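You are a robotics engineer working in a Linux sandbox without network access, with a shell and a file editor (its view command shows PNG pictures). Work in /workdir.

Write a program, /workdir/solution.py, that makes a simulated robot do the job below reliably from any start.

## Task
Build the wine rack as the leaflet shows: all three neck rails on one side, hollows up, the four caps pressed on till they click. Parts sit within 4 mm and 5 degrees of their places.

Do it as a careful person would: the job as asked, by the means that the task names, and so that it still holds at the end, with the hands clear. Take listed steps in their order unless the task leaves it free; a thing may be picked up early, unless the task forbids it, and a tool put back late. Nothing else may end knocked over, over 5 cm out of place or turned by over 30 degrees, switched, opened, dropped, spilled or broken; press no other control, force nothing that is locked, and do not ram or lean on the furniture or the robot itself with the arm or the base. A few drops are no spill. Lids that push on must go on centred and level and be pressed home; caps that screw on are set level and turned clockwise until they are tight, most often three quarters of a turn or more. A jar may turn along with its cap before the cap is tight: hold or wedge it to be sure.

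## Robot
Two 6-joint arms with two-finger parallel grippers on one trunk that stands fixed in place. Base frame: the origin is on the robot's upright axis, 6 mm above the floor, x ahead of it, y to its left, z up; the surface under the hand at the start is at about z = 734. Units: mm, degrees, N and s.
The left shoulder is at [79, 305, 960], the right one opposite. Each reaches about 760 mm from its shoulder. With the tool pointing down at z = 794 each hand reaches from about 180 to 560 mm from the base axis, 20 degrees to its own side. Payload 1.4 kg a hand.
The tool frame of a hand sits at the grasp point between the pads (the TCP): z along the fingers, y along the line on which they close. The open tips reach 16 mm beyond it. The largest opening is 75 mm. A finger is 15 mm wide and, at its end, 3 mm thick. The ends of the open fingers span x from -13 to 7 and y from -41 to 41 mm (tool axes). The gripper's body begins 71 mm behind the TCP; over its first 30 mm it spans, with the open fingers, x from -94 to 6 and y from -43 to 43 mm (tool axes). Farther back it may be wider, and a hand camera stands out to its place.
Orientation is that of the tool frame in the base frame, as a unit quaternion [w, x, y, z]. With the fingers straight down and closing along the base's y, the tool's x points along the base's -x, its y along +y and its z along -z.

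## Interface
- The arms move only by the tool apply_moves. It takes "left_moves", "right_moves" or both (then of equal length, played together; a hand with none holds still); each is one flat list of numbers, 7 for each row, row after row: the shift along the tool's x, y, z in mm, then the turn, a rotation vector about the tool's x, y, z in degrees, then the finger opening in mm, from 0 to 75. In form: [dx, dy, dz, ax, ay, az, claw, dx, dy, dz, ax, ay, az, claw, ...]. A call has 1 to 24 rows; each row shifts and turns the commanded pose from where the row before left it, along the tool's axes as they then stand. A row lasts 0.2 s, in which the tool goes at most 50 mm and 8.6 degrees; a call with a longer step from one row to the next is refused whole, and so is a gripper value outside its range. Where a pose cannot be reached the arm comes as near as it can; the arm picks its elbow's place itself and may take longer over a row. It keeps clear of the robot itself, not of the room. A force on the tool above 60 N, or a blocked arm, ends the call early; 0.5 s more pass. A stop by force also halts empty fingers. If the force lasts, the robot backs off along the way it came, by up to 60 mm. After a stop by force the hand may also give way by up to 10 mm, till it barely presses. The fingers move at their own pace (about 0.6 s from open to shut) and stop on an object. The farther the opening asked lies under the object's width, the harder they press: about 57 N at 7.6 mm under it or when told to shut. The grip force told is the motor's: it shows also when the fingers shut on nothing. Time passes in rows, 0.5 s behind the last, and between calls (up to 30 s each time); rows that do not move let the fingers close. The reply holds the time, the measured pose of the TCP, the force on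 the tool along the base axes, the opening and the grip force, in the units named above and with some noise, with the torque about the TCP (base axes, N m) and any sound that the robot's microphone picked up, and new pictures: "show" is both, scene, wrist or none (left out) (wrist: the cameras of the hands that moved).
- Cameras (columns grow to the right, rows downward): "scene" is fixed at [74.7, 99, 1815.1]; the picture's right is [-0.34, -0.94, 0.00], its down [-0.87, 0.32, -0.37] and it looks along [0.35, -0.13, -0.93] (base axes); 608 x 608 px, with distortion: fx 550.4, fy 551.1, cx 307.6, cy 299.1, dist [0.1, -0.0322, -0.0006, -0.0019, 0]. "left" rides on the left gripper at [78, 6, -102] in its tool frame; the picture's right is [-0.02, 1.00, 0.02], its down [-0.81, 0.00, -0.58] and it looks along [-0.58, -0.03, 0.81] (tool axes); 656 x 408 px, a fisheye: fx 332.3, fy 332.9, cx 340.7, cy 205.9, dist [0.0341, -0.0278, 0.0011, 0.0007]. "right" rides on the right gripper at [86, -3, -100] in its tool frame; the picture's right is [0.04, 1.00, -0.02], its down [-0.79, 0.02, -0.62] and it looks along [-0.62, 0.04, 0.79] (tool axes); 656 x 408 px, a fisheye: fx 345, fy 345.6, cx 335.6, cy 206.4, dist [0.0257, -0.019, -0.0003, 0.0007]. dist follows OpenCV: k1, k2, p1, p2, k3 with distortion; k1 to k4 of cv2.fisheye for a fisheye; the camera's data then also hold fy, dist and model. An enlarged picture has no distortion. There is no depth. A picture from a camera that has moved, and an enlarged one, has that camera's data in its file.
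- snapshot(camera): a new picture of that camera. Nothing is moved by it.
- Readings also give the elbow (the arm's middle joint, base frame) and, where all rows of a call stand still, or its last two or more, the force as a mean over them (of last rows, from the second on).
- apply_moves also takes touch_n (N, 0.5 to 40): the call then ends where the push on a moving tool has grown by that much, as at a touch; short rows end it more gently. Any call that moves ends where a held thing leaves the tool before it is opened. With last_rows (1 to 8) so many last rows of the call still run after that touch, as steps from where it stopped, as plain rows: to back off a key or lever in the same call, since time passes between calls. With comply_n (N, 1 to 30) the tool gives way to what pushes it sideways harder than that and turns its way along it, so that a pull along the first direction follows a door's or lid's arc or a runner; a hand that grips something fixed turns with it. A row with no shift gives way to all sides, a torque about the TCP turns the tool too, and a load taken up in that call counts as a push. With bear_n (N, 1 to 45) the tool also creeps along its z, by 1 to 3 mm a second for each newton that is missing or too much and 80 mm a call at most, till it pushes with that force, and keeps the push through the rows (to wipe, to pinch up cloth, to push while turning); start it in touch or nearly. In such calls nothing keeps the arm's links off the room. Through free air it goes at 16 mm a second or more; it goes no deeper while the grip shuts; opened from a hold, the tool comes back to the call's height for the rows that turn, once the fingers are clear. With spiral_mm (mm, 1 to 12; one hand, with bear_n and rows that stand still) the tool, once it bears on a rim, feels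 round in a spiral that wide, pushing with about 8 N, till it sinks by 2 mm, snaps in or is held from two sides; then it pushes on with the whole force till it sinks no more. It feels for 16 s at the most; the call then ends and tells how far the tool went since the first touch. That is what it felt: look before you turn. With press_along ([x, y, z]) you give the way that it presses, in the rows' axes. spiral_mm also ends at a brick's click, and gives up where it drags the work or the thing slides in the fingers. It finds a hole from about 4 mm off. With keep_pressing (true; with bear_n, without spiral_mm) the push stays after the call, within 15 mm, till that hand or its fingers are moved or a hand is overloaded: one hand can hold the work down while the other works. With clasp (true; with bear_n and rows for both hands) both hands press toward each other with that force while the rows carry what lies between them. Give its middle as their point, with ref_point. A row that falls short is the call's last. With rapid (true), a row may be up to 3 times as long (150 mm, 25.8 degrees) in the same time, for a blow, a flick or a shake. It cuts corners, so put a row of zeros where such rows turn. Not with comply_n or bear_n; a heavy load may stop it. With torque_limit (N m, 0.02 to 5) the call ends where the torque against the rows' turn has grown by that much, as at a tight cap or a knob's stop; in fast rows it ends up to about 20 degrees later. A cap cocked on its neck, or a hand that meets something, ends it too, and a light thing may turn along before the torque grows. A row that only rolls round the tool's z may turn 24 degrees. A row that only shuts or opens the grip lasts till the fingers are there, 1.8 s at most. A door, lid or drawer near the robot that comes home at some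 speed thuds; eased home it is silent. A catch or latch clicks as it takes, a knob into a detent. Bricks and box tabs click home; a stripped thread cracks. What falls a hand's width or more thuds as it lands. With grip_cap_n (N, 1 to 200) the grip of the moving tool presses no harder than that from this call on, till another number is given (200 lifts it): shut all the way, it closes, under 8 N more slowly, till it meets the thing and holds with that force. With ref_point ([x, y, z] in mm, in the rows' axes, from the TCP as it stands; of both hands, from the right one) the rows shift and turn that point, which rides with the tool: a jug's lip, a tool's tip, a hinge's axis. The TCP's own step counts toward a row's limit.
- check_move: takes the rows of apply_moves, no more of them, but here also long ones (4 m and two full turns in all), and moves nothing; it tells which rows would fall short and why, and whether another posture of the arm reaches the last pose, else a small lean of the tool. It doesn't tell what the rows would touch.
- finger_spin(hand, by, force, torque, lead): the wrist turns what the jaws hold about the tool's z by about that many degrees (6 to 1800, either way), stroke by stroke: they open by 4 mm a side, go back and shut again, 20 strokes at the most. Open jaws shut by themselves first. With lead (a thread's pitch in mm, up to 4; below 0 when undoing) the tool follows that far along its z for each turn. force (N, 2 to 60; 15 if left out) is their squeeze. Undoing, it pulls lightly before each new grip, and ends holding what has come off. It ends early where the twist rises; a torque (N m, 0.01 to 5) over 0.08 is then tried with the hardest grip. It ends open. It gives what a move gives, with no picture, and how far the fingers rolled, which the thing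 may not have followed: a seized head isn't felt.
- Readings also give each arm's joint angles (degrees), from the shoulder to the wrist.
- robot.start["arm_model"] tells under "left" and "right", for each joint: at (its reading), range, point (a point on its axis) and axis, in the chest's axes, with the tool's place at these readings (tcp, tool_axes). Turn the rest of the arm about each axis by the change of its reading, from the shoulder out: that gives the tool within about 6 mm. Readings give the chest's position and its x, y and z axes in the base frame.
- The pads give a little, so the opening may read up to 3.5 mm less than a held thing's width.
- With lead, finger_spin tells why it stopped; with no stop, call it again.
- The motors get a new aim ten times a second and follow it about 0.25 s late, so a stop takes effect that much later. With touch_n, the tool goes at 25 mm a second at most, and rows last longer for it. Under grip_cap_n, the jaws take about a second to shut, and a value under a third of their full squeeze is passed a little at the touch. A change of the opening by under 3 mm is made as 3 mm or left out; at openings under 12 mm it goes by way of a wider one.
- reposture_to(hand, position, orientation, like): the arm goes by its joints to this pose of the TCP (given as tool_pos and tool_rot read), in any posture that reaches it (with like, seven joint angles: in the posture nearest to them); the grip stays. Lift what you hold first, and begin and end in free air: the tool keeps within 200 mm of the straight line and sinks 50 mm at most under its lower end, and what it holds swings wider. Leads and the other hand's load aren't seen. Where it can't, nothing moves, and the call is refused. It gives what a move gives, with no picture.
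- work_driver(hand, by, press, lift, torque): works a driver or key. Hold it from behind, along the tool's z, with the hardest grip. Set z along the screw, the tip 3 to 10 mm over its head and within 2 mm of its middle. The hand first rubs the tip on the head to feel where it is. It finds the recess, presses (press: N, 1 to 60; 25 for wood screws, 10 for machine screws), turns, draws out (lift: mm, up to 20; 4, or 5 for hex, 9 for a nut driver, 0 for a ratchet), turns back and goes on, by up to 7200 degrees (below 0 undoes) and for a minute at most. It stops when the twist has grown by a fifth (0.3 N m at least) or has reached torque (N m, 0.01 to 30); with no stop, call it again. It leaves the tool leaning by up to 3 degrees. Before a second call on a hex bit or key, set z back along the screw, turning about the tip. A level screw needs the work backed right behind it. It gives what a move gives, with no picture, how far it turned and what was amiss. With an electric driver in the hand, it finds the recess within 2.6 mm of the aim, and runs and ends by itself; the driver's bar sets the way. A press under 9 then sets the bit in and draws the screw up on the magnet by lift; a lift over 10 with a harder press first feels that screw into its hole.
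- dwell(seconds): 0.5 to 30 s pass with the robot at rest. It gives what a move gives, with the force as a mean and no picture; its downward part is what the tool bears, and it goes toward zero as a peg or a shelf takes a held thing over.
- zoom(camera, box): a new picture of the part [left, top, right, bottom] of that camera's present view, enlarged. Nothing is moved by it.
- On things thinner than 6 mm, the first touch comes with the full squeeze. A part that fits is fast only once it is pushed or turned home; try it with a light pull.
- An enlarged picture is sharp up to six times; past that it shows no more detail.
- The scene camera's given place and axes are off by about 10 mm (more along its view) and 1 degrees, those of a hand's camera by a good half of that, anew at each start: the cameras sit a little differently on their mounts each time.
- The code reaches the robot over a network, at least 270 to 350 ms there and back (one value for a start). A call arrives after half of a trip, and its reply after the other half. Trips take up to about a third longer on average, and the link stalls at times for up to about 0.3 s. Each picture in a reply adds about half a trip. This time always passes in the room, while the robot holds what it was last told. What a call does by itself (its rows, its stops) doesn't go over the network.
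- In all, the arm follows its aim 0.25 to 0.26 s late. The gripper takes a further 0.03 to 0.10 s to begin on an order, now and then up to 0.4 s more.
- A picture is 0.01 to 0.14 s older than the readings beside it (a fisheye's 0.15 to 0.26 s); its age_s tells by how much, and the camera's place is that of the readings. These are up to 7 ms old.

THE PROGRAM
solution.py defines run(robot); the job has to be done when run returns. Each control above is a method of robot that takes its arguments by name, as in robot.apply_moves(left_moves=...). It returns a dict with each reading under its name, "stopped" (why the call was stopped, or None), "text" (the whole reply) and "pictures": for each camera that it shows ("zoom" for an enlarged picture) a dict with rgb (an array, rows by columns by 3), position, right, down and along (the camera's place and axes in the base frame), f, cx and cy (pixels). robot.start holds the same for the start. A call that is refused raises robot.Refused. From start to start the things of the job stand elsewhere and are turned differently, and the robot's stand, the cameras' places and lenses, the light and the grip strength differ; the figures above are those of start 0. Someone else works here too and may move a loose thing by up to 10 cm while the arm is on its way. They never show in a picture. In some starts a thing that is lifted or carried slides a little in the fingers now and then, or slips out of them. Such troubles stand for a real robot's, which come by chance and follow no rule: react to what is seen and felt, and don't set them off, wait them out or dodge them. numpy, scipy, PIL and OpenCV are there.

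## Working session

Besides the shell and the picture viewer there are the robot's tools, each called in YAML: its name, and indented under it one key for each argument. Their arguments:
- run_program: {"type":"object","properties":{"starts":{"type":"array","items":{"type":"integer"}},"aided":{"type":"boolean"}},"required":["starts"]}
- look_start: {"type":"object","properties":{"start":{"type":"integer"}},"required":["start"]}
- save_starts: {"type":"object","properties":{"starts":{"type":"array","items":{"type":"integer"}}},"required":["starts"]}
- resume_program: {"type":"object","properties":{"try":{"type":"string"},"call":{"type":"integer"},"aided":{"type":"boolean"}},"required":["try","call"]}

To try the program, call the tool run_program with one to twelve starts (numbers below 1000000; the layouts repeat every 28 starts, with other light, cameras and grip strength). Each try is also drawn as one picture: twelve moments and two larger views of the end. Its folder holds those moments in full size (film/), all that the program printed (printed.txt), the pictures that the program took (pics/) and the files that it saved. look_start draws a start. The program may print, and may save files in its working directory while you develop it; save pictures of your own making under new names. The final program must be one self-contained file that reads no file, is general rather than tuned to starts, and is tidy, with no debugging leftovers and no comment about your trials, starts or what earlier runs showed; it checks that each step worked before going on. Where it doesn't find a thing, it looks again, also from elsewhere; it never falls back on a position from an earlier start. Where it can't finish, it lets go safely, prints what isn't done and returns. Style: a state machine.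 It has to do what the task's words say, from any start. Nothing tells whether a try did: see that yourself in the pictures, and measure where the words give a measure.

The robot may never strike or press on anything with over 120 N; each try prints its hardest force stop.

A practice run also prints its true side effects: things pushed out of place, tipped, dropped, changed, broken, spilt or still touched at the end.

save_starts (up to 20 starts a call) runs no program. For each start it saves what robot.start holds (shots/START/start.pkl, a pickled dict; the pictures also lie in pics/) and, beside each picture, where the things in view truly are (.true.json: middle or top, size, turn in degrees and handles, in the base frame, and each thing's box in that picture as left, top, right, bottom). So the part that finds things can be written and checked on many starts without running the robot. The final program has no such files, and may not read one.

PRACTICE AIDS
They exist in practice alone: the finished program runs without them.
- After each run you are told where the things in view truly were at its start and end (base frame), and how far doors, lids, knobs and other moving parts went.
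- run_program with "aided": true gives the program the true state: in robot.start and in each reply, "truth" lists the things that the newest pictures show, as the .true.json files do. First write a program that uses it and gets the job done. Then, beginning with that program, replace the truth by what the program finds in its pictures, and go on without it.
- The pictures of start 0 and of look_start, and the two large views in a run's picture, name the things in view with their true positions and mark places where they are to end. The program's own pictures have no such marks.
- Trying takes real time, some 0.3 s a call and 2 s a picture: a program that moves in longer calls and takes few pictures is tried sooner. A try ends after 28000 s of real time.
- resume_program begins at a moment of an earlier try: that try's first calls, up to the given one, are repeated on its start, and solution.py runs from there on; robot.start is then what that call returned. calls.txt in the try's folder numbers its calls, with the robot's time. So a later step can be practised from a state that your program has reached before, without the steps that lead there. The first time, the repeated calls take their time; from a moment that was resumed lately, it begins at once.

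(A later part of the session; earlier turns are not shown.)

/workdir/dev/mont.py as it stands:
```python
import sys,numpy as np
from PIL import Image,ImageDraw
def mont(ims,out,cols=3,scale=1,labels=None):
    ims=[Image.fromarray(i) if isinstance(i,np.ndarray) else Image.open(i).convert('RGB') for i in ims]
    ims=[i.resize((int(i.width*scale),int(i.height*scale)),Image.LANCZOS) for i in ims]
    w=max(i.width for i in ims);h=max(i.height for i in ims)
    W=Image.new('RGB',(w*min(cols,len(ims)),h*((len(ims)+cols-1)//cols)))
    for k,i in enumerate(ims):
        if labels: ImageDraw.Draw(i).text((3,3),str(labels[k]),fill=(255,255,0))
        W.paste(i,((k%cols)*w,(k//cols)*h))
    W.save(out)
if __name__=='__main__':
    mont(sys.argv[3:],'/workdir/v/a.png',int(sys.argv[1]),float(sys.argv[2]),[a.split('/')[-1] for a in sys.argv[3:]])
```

run_program:
  starts: [0,1,2,7,12,14,17,19,23,26]

```text
start 0: the program ran to its end; ended at 45 s after 18 calls; force stops 0; side effects: none; picture: runs/008_start0/film.png
truly, at the start (base frame, mm): wine rack base middle [449.0, -85.0, 769.0], turned 171.0 degrees; neck rail middle [327.0, 251.0, 750.0], turned 79.0 degrees; bottle rail middle [525.0, 303.0, 750.0], turned -109.0 degrees; rack upright middle [361.0, -239.0, 801.0], turned -77.0 degrees; rack upright middle [336.0, -273.0, 801.0], turned -86.0 degrees; rack upright middle [312.0, -302.0, 801.0], turned 180.0 degrees; rack upright middle [288.0, -358.0, 801.0], turned 76.0 degrees; neck rail middle [419.0, 295.0, 750.0], turned -114.0 degrees; bottle rail middle [455.0, 265.0, 750.0], turned 66.0 degrees; rack upright middle [400.0, -264.0, 801.0], turned 81.0 degrees; rack upright middle [379.0, -312.0, 801.0], turned 131.0 degrees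; rack upright middle [367.0, -349.0, 801.0], turned 162.0 degrees; rack upright middle [348.0, -384.0, 801.0], turned 164.0 degrees; neck rail middle [561.0, 239.0, 750.0], turned 76.0 degrees; bottle rail middle [595.0, 126.0, 750.0], turned -105.0 degrees; side tie middle [201.0, -264.0, 739.0], turned -105.0 degrees
truly, at the end (base frame, mm): wine rack base middle [449.0, -85.0, 769.0], turned 171.0 degrees; neck rail middle [327.0, 251.0, 750.0], turned 79.0 degrees; bottle rail middle [525.0, 303.0, 750.0], turned -109.0 degrees; rack upright middle [361.0, -239.0, 801.0], turned -77.0 degrees; rack upright middle [336.0, -273.0, 801.0], turned -86.0 degrees; rack upright middle [312.0, -302.0, 801.0], turned 180.0 degrees; rack upright middle [288.0, -358.0, 801.0], turned 76.0 degrees; neck rail middle [419.0, 295.0, 750.0], turned -114.0 degrees; bottle rail middle [455.0, 265.0, 750.0], turned 66.0 degrees; rack upright middle [400.0, -264.0, 801.0], turned 81.0 degrees; rack upright middle [379.0, -312.0, 801.0], turned 131.0 degrees; rack upright middle [367.0, -349.0, 801.0], turned 162.0 degrees; rack upright middle [348.0, -384.0, 801.0], turned 164.0 degrees; neck rail middle [561.0, 239.0, 750.0], turned 76.0 degrees; bottle rail middle [595.0, 126.0, 750.0], turned -105.0 degrees; side tie middle [201.0, -264.0, 739.0], turned -105.0 degrees

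start 1: the program ran to its end; ended at 46 s after 18 calls; force stops 0; side effects: none; picture: runs/008_start1/film.png
truly, at the start (base frame, mm): wine rack base middle [611.0, 2.0, 783.0], turned -168.0 degrees; neck rail middle [216.0, 456.0, 763.0], turned -80.0 degrees; bottle rail middle [544.0, 390.0, 763.0], turned -85.0 degrees; rack upright middle [353.0, -178.0, 816.0], turned 172.0 degrees; rack upright middle [363.0, -260.0, 816.0], turned -17.0 degrees; rack upright middle [391.0, -280.0, 816.0], turned -90.0 degrees; rack upright middle [401.0, -338.0, 816.0], turned 118.0 degrees; neck rail middle [421.0, 199.0, 763.0], turned -18.0 degrees; bottle rail middle [369.0, 379.0, 763.0], turned -91.0 degrees; rack upright middle [410.0, -192.0, 816.0], turned -103.0 degrees; rack upright middle [438.0, -214.0, 816.0], turned 86.0 degrees; rack upright middle [437.0, -280.0, 816.0], turned 152.0 degrees; rack upright middle [457.0, -314.0, 816.0], turned -26.0 degrees; neck rail middle [458.0, 357.0, 763.0], turned 96.0 degrees; bottle rail middle [499.0, 387.0, 763.0], turned -82.0 degrees; side tie middle [220.0, -184.0, 752.0], turned 88.0 degrees
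truly, at the end (base frame, mm): wine rack base middle [611.0, 2.0, 783.0], turned -168.0 degrees; neck rail middle [216.0, 456.0, 763.0], turned -80.0 degrees; bottle rail middle [544.0, 390.0, 763.0], turned -85.0 degrees; rack upright middle [353.0, -178.0, 816.0], turned 172.0 degrees; rack upright middle [363.0, -260.0, 816.0], turned -17.0 degrees; rack upright middle [391.0, -280.0, 816.0], turned -90.0 degrees; rack upright middle [401.0, -338.0, 816.0], turned 118.0 degrees; neck rail middle [421.0, 199.0, 763.0], turned -18.0 degrees; bottle rail middle [369.0, 379.0, 763.0], turned -91.0 degrees; rack upright middle [410.0, -192.0, 816.0], turned -103.0 degrees; rack upright middle [438.0, -214.0, 816.0], turned 86.0 degrees; rack upright middle [437.0, -280.0, 816.0], turned 152.0 degrees; rack upright middle [457.0, -314.0, 816.0], turned -26.0 degrees; neck rail middle [458.0, 357.0, 763.0], turned 96.0 degrees; bottle rail middle [499.0, 387.0, 763.0], turned -82.0 degrees; side tie middle [220.0, -184.0, 752.0], turned 88.0 degrees

start 2: the program ran to its end; ended at 46 s after 18 calls; force stops 0; side effects: none; picture: runs/008_start2/film.png
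truly, at the start (base frame, mm): wine rack base middle [447.0, 75.0, 784.0], turned 176.0 degrees; neck rail middle [523.0, 392.0, 763.0], turned -101.0 degrees; bottle rail middle [398.0, 377.0, 763.0], turned 73.0 degrees; rack upright middle [387.0, -149.0, 817.0], turned -114.0 degrees; rack upright middle [401.0, -186.0, 817.0], turned -117.0 degrees; rack upright middle [390.0, -233.0, 817.0], turned 42.0 degrees; rack upright middle [348.0, -294.0, 817.0], turned 21.0 degrees; neck rail middle [346.0, 482.0, 763.0], turned 88.0 degrees; bottle rail middle [468.0, 407.0, 763.0], turned -98.0 degrees; rack upright middle [459.0, -148.0, 817.0], turned -19.0 degrees; rack upright middle [429.0, -212.0, 817.0], turned -39.0 degrees; rack upright middle [436.0, -247.0, 817.0], turned 77.0 degrees; rack upright middle [410.0, -299.0, 817.0], turned 140.0 degrees; neck rail middle [579.0, 366.0, 763.0], turned -102.0 degrees; bottle rail middle [612.0, 322.0, 763.0], turned -103.0 degrees; side tie middle [264.0, -216.0, 752.0], turned -99.0 degrees
truly, at the end (base frame, mm): wine rack base middle [447.0, 75.0, 784.0], turned 176.0 degrees; neck rail middle [523.0, 392.0, 763.0], turned -101.0 degrees; bottle rail middle [398.0, 377.0, 763.0], turned 73.0 degrees; rack upright middle [387.0, -149.0, 817.0], turned -114.0 degrees; rack upright middle [401.0, -186.0, 817.0], turned -117.0 degrees; rack upright middle [390.0, -233.0, 817.0], turned 42.0 degrees; rack upright middle [348.0, -294.0, 817.0], turned 21.0 degrees; neck rail middle [346.0, 482.0, 763.0], turned 88.0 degrees; bottle rail middle [468.0, 407.0, 763.0], turned -98.0 degrees; rack upright middle [459.0, -148.0, 817.0], turned -19.0 degrees; rack upright middle [429.0, -212.0, 817.0], turned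 -39.0 degrees; rack upright middle [436.0, -247.0, 817.0], turned 77.0 degrees; rack upright middle [410.0, -299.0, 817.0], turned 140.0 degrees; neck rail middle [579.0, 366.0, 763.0], turned -102.0 degrees; bottle rail middle [612.0, 322.0, 763.0], turned -103.0 degrees; side tie middle [264.0, -216.0, 752.0], turned -99.0 degrees

start 7: the program ran to its end; ended at 46 s after 18 calls; force stops 0; side effects: none; picture: runs/008_start7/film.png
truly, at the start (base frame, mm): wine rack base middle [518.0, -16.0, 779.0], turned -99.0 degrees; neck rail middle [605.0, 265.0, 757.0], turned 85.0 degrees; bottle rail middle [406.0, 261.0, 757.0], turned 87.0 degrees; rack upright middle [459.0, -223.0, 813.0], turned 126.0 degrees; rack upright middle [441.0, -257.0, 813.0], turned 169.0 degrees; rack upright middle [414.0, -312.0, 813.0], turned -86.0 degrees; rack upright middle [405.0, -362.0, 813.0], turned -148.0 degrees; neck rail middle [488.0, 323.0, 757.0], turned -105.0 degrees; bottle rail middle [662.0, 258.0, 757.0], turned -91.0 degrees; rack upright middle [516.0, -245.0, 813.0], turned -110.0 degrees; rack upright middle [484.0, -272.0, 813.0], turned -23.0 degrees; rack upright middle [452.0, -351.0, 813.0], turned 42.0 degrees; rack upright middle [432.0, -384.0, 813.0], turned 132.0 degrees; neck rail middle [528.0, 285.0, 757.0], turned 70.0 degrees; bottle rail middle [724.0, 116.0, 757.0], turned -124.0 degrees; side tie middle [294.0, -155.0, 746.0], turned -106.0 degrees
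truly, at the end (base frame, mm): wine rack base middle [518.0, -16.0, 779.0], turned -99.0 degrees; neck rail middle [605.0, 265.0, 757.0], turned 85.0 degrees; bottle rail middle [406.0, 261.0, 757.0], turned 87.0 degrees; rack upright middle [459.0, -223.0, 813.0], turned 126.0 degrees; rack upright middle [441.0, -257.0, 813.0], turned 169.0 degrees; rack upright middle [414.0, -312.0, 813.0], turned -86.0 degrees; rack upright middle [405.0, -362.0, 813.0], turned -148.0 degrees; neck rail middle [488.0, 323.0, 757.0], turned -105.0 degrees; bottle rail middle [662.0, 258.0, 757.0], turned -91.0 degrees; rack upright middle [516.0, -245.0, 813.0], turned -110.0 degrees; rack upright middle [484.0, -272.0, 813.0], turned -23.0 degrees; rack upright middle [452.0, -351.0, 813.0], turned 42.0 degrees; rack upright middle [432.0, -384.0, 813.0], turned 132.0 degrees; neck rail middle [528.0, 285.0, 757.0], turned 70.0 degrees; bottle rail middle [724.0, 116.0, 757.0], turned -124.0 degrees; side tie middle [294.0, -155.0, 746.0], turned -106.0 degrees

start 12: the program ran to its end; ended at 46 s after 18 calls; force stops 0; side effects: none; picture: runs/008_start12/film.png
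truly, at the start (base frame, mm): wine rack base middle [431.0, 64.0, 770.0], turned -8.0 degrees; neck rail middle [538.0, 400.0, 750.0], turned 99.0 degrees; bottle rail middle [257.0, 346.0, 750.0], turned 84.0 degrees; rack upright middle [467.0, -130.0, 803.0], turned -130.0 degrees; rack upright middle [481.0, -168.0, 803.0], turned -31.0 degrees; rack upright middle [509.0, -224.0, 803.0], turned 141.0 degrees; rack upright middle [512.0, -282.0, 803.0], turned -177.0 degrees; neck rail middle [337.0, 364.0, 750.0], turned -82.0 degrees; bottle rail middle [434.0, 406.0, 750.0], turned 100.0 degrees; rack upright middle [510.0, -123.0, 803.0], turned -69.0 degrees; rack upright middle [542.0, -168.0, 803.0], turned 158.0 degrees; rack upright middle [550.0, -241.0, 803.0], turned -91.0 degrees; rack upright middle [557.0, -287.0, 803.0], turned -172.0 degrees; neck rail middle [489.0, 385.0, 750.0], turned 105.0 degrees; bottle rail middle [389.0, 370.0, 750.0], turned 106.0 degrees; side tie middle [361.0, -236.0, 739.0], turned -84.0 degrees
truly, at the end (base frame, mm): wine rack base middle [431.0, 64.0, 770.0], turned -8.0 degrees; neck rail middle [538.0, 400.0, 750.0], turned 99.0 degrees; bottle rail middle [257.0, 346.0, 750.0], turned 84.0 degrees; rack upright middle [467.0, -130.0, 803.0], turned -130.0 degrees; rack upright middle [481.0, -168.0, 803.0], turned -31.0 degrees; rack upright middle [509.0, -224.0, 803.0], turned 141.0 degrees; rack upright middle [512.0, -282.0, 803.0], turned -177.0 degrees; neck rail middle [337.0, 364.0, 750.0], turned -82.0 degrees; bottle rail middle [434.0, 406.0, 750.0], turned 100.0 degrees; rack upright middle [510.0, -123.0, 803.0], turned -69.0 degrees; rack upright middle [542.0, -168.0, 803.0], turned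 158.0 degrees; rack upright middle [550.0, -241.0, 803.0], turned -91.0 degrees; rack upright middle [557.0, -287.0, 803.0], turned -172.0 degrees; neck rail middle [489.0, 385.0, 750.0], turned 105.0 degrees; bottle rail middle [389.0, 370.0, 750.0], turned 106.0 degrees; side tie middle [361.0, -236.0, 739.0], turned -84.0 degrees

start 14: the program ran to its end; ended at 46 s after 18 calls; force stops 0; side effects: none; picture: runs/008_start14/film.png
truly, at the start (base frame, mm): wine rack base middle [398.0, 307.0, 780.0], turned -94.0 degrees; neck rail middle [453.0, 629.0, 759.0], turned 91.0 degrees; bottle rail middle [281.0, 615.0, 759.0], turned -80.0 degrees; rack upright middle [419.0, 9.0, 813.0], turned 26.0 degrees; rack upright middle [453.0, -29.0, 813.0], turned -10.0 degrees; rack upright middle [468.0, -68.0, 813.0], turned 67.0 degrees; rack upright middle [480.0, -123.0, 813.0], turned 176.0 degrees; neck rail middle [210.0, 605.0, 759.0], turned -83.0 degrees; bottle rail middle [408.0, 592.0, 759.0], turned -89.0 degrees; rack upright middle [473.0, 61.0, 813.0], turned -26.0 degrees; rack upright middle [500.0, -15.0, 813.0], turned 159.0 degrees; rack upright middle [522.0, -44.0, 813.0], turned -116.0 degrees; rack upright middle [567.0, -96.0, 813.0], turned 166.0 degrees; neck rail middle [346.0, 605.0, 759.0], turned -83.0 degrees; bottle rail middle [155.0, 552.0, 759.0], turned -88.0 degrees; side tie middle [223.0, 47.0, 748.0], turned -81.0 degrees
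truly, at the end (base frame, mm): wine rack base middle [398.0, 307.0, 780.0], turned -94.0 degrees; neck rail middle [453.0, 629.0, 759.0], turned 91.0 degrees; bottle rail middle [281.0, 615.0, 759.0], turned -80.0 degrees; rack upright middle [419.0, 9.0, 813.0], turned 26.0 degrees; rack upright middle [453.0, -29.0, 813.0], turned -10.0 degrees; rack upright middle [468.0, -68.0, 813.0], turned 67.0 degrees; rack upright middle [480.0, -123.0, 813.0], turned 176.0 degrees; neck rail middle [210.0, 605.0, 759.0], turned -83.0 degrees; bottle rail middle [408.0, 592.0, 759.0], turned -89.0 degrees; rack upright middle [473.0, 61.0, 813.0], turned -26.0 degrees; rack upright middle [500.0, -15.0, 813.0], turned 159.0 degrees; rack upright middle [522.0, -44.0, 813.0], turned -116.0 degrees; rack upright middle [567.0, -96.0, 813.0], turned 166.0 degrees; neck rail middle [346.0, 605.0, 759.0], turned -83.0 degrees; bottle rail middle [155.0, 552.0, 759.0], turned -88.0 degrees; side tie middle [223.0, 47.0, 748.0], turned -81.0 degrees

start 17: the program ran to its end; ended at 46 s after 18 calls; force stops 0; side effects: none; picture: runs/008_start17/film.png
truly, at the start (base frame, mm): wine rack base middle [396.0, 225.0, 773.0], turned -92.0 degrees; neck rail middle [199.0, 464.0, 753.0], turned -79.0 degrees; bottle rail middle [362.0, 506.0, 753.0], turned -90.0 degrees; rack upright middle [437.0, 33.0, 806.0], turned 152.0 degrees; rack upright middle [426.0, -17.0, 806.0], turned -117.0 degrees; rack upright middle [407.0, -70.0, 806.0], turned -1.0 degrees; rack upright middle [414.0, -128.0, 806.0], turned -160.0 degrees; neck rail middle [506.0, 545.0, 753.0], turned 104.0 degrees; bottle rail middle [433.0, 545.0, 753.0], turned -76.0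 degrees; rack upright middle [488.0, 1.0, 806.0], turned -49.0 degrees; rack upright middle [470.0, -69.0, 806.0], turned -73.0 degrees; rack upright middle [472.0, -122.0, 806.0], turned 156.0 degrees; rack upright middle [447.0, -162.0, 806.0], turned 124.0 degrees; neck rail middle [319.0, 498.0, 753.0], turned -87.0 degrees; bottle rail middle [254.0, 519.0, 753.0], turned -82.0 degrees; side tie middle [291.0, -136.0, 743.0], turned -100.0 degrees
truly, at the end (base frame, mm): wine rack base middle [396.0, 225.0, 773.0], turned -92.0 degrees; neck rail middle [199.0, 464.0, 753.0], turned -79.0 degrees; bottle rail middle [362.0, 506.0, 753.0], turned -90.0 degrees; rack upright middle [437.0, 33.0, 806.0], turned 152.0 degrees; rack upright middle [426.0, -17.0, 806.0], turned -117.0 degrees; rack upright middle [407.0, -70.0, 806.0], turned -1.0 degrees; rack upright middle [414.0, -128.0, 806.0], turned -160.0 degrees; neck rail middle [506.0, 545.0, 753.0], turned 104.0 degrees; bottle rail middle [433.0, 545.0, 753.0], turned -76.0 degrees; rack upright middle [488.0, 1.0, 806.0], turned -49.0 degrees; rack upright middle [470.0, -69.0, 806.0], turned -73.0 degrees; rack upright middle [472.0, -122.0, 806.0], turned 156.0 degrees; rack upright middle [447.0, -162.0, 806.0], turned 124.0 degrees; neck rail middle [319.0, 498.0, 753.0], turned -87.0 degrees; bottle rail middle [254.0, 519.0, 753.0], turned -82.0 degrees; side tie middle [291.0, -136.0, 743.0], turned -100.0 degrees

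start 19: the program ran to its end; ended at 47 s after 18 calls; force stops 0; side effects: none; picture: runs/008_start19/film.png
truly, at the start (base frame, mm): wine rack base middle [340.0, 229.0, 782.0], turned -79.0 degrees; neck rail middle [188.0, 266.0, 761.0], turned 96.0 degrees; bottle rail middle [398.0, 542.0, 761.0], turned -87.0 degrees; rack upright middle [392.0, 35.0, 817.0], turned 68.0 degrees; rack upright middle [409.0, -24.0, 817.0], turned 150.0 degrees; rack upright middle [431.0, -64.0, 817.0], turned 74.0 degrees; rack upright middle [443.0, -142.0, 817.0], turned -148.0 degrees; neck rail middle [329.0, 571.0, 761.0], turned -79.0 degrees; bottle rail middle [174.0, 559.0, 761.0], turned -67.0 degrees; rack upright middle [455.0, 54.0, 817.0], turned -71.0 degrees; rack upright middle [470.0, -22.0, 817.0], turned -4.0 degrees; rack upright middle [472.0, -67.0, 817.0], turned -67.0 degrees; rack upright middle [485.0, -124.0, 817.0], turned 117.0 degrees; neck rail middle [458.0, 492.0, 761.0], turned -80.0 degrees; bottle rail middle [274.0, 523.0, 761.0], turned 101.0 degrees; side tie middle [250.0, -57.0, 749.0], turned -88.0 degrees
truly, at the end (base frame, mm): wine rack base middle [340.0, 229.0, 782.0], turned -79.0 degrees; neck rail middle [188.0, 266.0, 761.0], turned 96.0 degrees; bottle rail middle [398.0, 542.0, 761.0], turned -87.0 degrees; rack upright middle [392.0, 35.0, 817.0], turned 68.0 degrees; rack upright middle [409.0, -24.0, 817.0], turned 150.0 degrees; rack upright middle [431.0, -64.0, 817.0], turned 74.0 degrees; rack upright middle [443.0, -142.0, 817.0], turned -148.0 degrees; neck rail middle [329.0, 571.0, 761.0], turned -79.0 degrees; bottle rail middle [174.0, 559.0, 761.0], turned -67.0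 degrees; rack upright middle [455.0, 54.0, 817.0], turned -71.0 degrees; rack upright middle [470.0, -22.0, 817.0], turned -4.0 degrees; rack upright middle [472.0, -67.0, 817.0], turned -67.0 degrees; rack upright middle [485.0, -124.0, 817.0], turned 117.0 degrees; neck rail middle [458.0, 492.0, 761.0], turned -80.0 degrees; bottle rail middle [274.0, 523.0, 761.0], turned 101.0 degrees; side tie middle [250.0, -57.0, 749.0], turned -88.0 degrees

start 23: the program ran to its end; ended at 48 s after 18 calls; force stops 0; side effects: none; picture: runs/008_start23/film.png
truly, at the start (base frame, mm): wine rack base middle [531.0, 77.0, 776.0], turned 92.0 degrees; neck rail middle [245.0, 303.0, 753.0], turned 99.0 degrees; bottle rail middle [415.0, 431.0, 753.0], turned -80.0 degrees; rack upright middle [567.0, -119.0, 813.0], turned 57.0 degrees; rack upright middle [559.0, -164.0, 813.0], turned 29.0 degrees; rack upright middle [568.0, -266.0, 813.0], turned 80.0 degrees; rack upright middle [562.0, -314.0, 813.0], turned -87.0 degrees; neck rail middle [545.0, 444.0, 753.0], turned -89.0 degrees; bottle rail middle [499.0, 386.0, 753.0], turned -91.0 degrees; rack upright middle [636.0, -121.0, 813.0], turned -161.0 degrees; rack upright middle [621.0, -202.0, 813.0], turned -163.0 degrees; rack upright middle [633.0, -251.0, 813.0], turned 14.0 degrees; rack upright middle [628.0, -293.0, 813.0], turned -142.0 degrees; neck rail middle [375.0, 410.0, 753.0], turned -81.0 degrees; bottle rail middle [292.0, 395.0, 753.0], turned -84.0 degrees; side tie middle [350.0, -259.0, 741.0], turned -88.0 degrees
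truly, at the end (base frame, mm): wine rack base middle [531.0, 77.0, 776.0], turned 92.0 degrees; neck rail middle [245.0, 303.0, 753.0], turned 99.0 degrees; bottle rail middle [415.0, 431.0, 753.0], turned -80.0 degrees; rack upright middle [567.0, -119.0, 813.0], turned 57.0 degrees; rack upright middle [559.0, -164.0, 813.0], turned 29.0 degrees; rack upright middle [568.0, -266.0, 813.0], turned 80.0 degrees; rack upright middle [562.0, -314.0, 813.0], turned -87.0 degrees; neck rail middle [545.0, 444.0, 753.0], turned -89.0 degrees; bottle rail middle [499.0, 386.0, 753.0], turned -91.0 degrees; rack upright middle [636.0, -121.0, 813.0], turned -161.0 degrees; rack upright middle [621.0, -202.0, 813.0], turned -163.0 degrees; rack upright middle [633.0, -251.0, 813.0], turned 14.0 degrees; rack upright middle [628.0, -293.0, 813.0], turned -142.0 degrees; neck rail middle [375.0, 410.0, 753.0], turned -81.0 degrees; bottle rail middle [292.0, 395.0, 753.0], turned -84.0 degrees; side tie middle [350.0, -259.0, 741.0], turned -88.0 degrees

start 26: the program ran to its end; ended at 47 s after 18 calls; force stops 0; side effects: none; picture: runs/008_start26/film.png
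truly, at the start (base frame, mm): wine rack base middle [427.0, 146.0, 771.0], turned -72.0 degrees; neck rail middle [164.0, 364.0, 749.0], turned -79.0 degrees; bottle rail middle [229.0, 434.0, 749.0], turned 106.0 degrees; rack upright middle [445.0, -96.0, 808.0], turned -95.0 degrees; rack upright middle [473.0, -133.0, 808.0], turned -143.0 degrees; rack upright middle [506.0, -218.0, 808.0], turned 81.0 degrees; rack upright middle [538.0, -244.0, 808.0], turned 39.0 degrees; neck rail middle [332.0, 475.0, 749.0], turned 102.0 degrees; bottle rail middle [388.0, 473.0, 749.0], turned -74.0 degrees; rack upright middle [500.0, -43.0, 808.0], turned 88.0 degrees; rack upright middle [521.0, -85.0, 808.0], turned -42.0 degrees; rack upright middle [546.0, -170.0, 808.0], turned -176.0 degrees; rack upright middle [589.0, -227.0, 808.0], turned -129.0 degrees; neck rail middle [278.0, 457.0, 749.0], turned -74.0 degrees; bottle rail middle [456.0, 560.0, 749.0], turned -69.0 degrees; side tie middle [256.0, -88.0, 737.0], turned -76.0 degrees
truly, at the end (base frame, mm): wine rack base middle [427.0, 146.0, 771.0], turned -72.0 degrees; neck rail middle [164.0, 364.0, 749.0], turned -79.0 degrees; bottle rail middle [229.0, 434.0, 749.0], turned 106.0 degrees; rack upright middle [445.0, -96.0, 808.0], turned -95.0 degrees; rack upright middle [473.0, -133.0, 808.0], turned -143.0 degrees; rack upright middle [506.0, -218.0, 808.0], turned 81.0 degrees; rack upright middle [538.0, -244.0, 808.0], turned 39.0 degrees; neck rail middle [332.0, 475.0, 749.0], turned 102.0 degrees; bottle rail middle [388.0, 473.0, 749.0], turned -74.0 degrees; rack upright middle [500.0, -43.0, 808.0], turned 88.0 degrees; rack upright middle [521.0, -85.0, 808.0], turned -42.0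 degrees; rack upright middle [546.0, -170.0, 808.0], turned -176.0 degrees; rack upright middle [589.0, -227.0, 808.0], turned -129.0 degrees; neck rail middle [278.0, 457.0, 749.0], turned -74.0 degrees; bottle rail middle [456.0, 560.0, 749.0], turned -69.0 degrees; side tie middle [256.0, -88.0, 737.0], turned -76.0 degrees
```

```bash
cd /workdir
cd dev; cat > t7.py <<'E'
import pickle,numpy as np,cv2
from mont import mont
ims=[];hs=[]
for n in (0,2,7,12,14,17,19,23):
    st,D=pickle.load(open(f'../runs/008_start{n}/data.pkl','rb'))
    k=4 if n in(0,12,17,23) else 7
    im=D[k][1]['pictures'][D[k][0]]['rgb'];f=cv2.GaussianBlur(im.astype(np.float32),(0,0),1)+6
    a=np.log(f[...,0]/f[...,1]);b=np.log(f[...,2]/f[...,1])
    H=np.zeros((200,200,3));C=np.zeros((200,200));i=np.clip((a+.7)*110,0,199).astype(int);j=np.clip((b+1.2)*110,0,199).astype(int)
    np.add.at(H,(j,i),im);np.add.at(C,(j,i),1);H=np.where(C[...,None]>6,H/(C[...,None]+1e-9)*1.4,255).clip(0,255).astype(np.uint8);H[132,::4]=0;H[::4,77]=0
    ims.append(np.hstack([cv2.resize(im,(322,200),interpolation=cv2.INTER_AREA),H]))
mont(ims,'../v/a.png',3)
E
python3 t7.py
```

```text
(no output)
```

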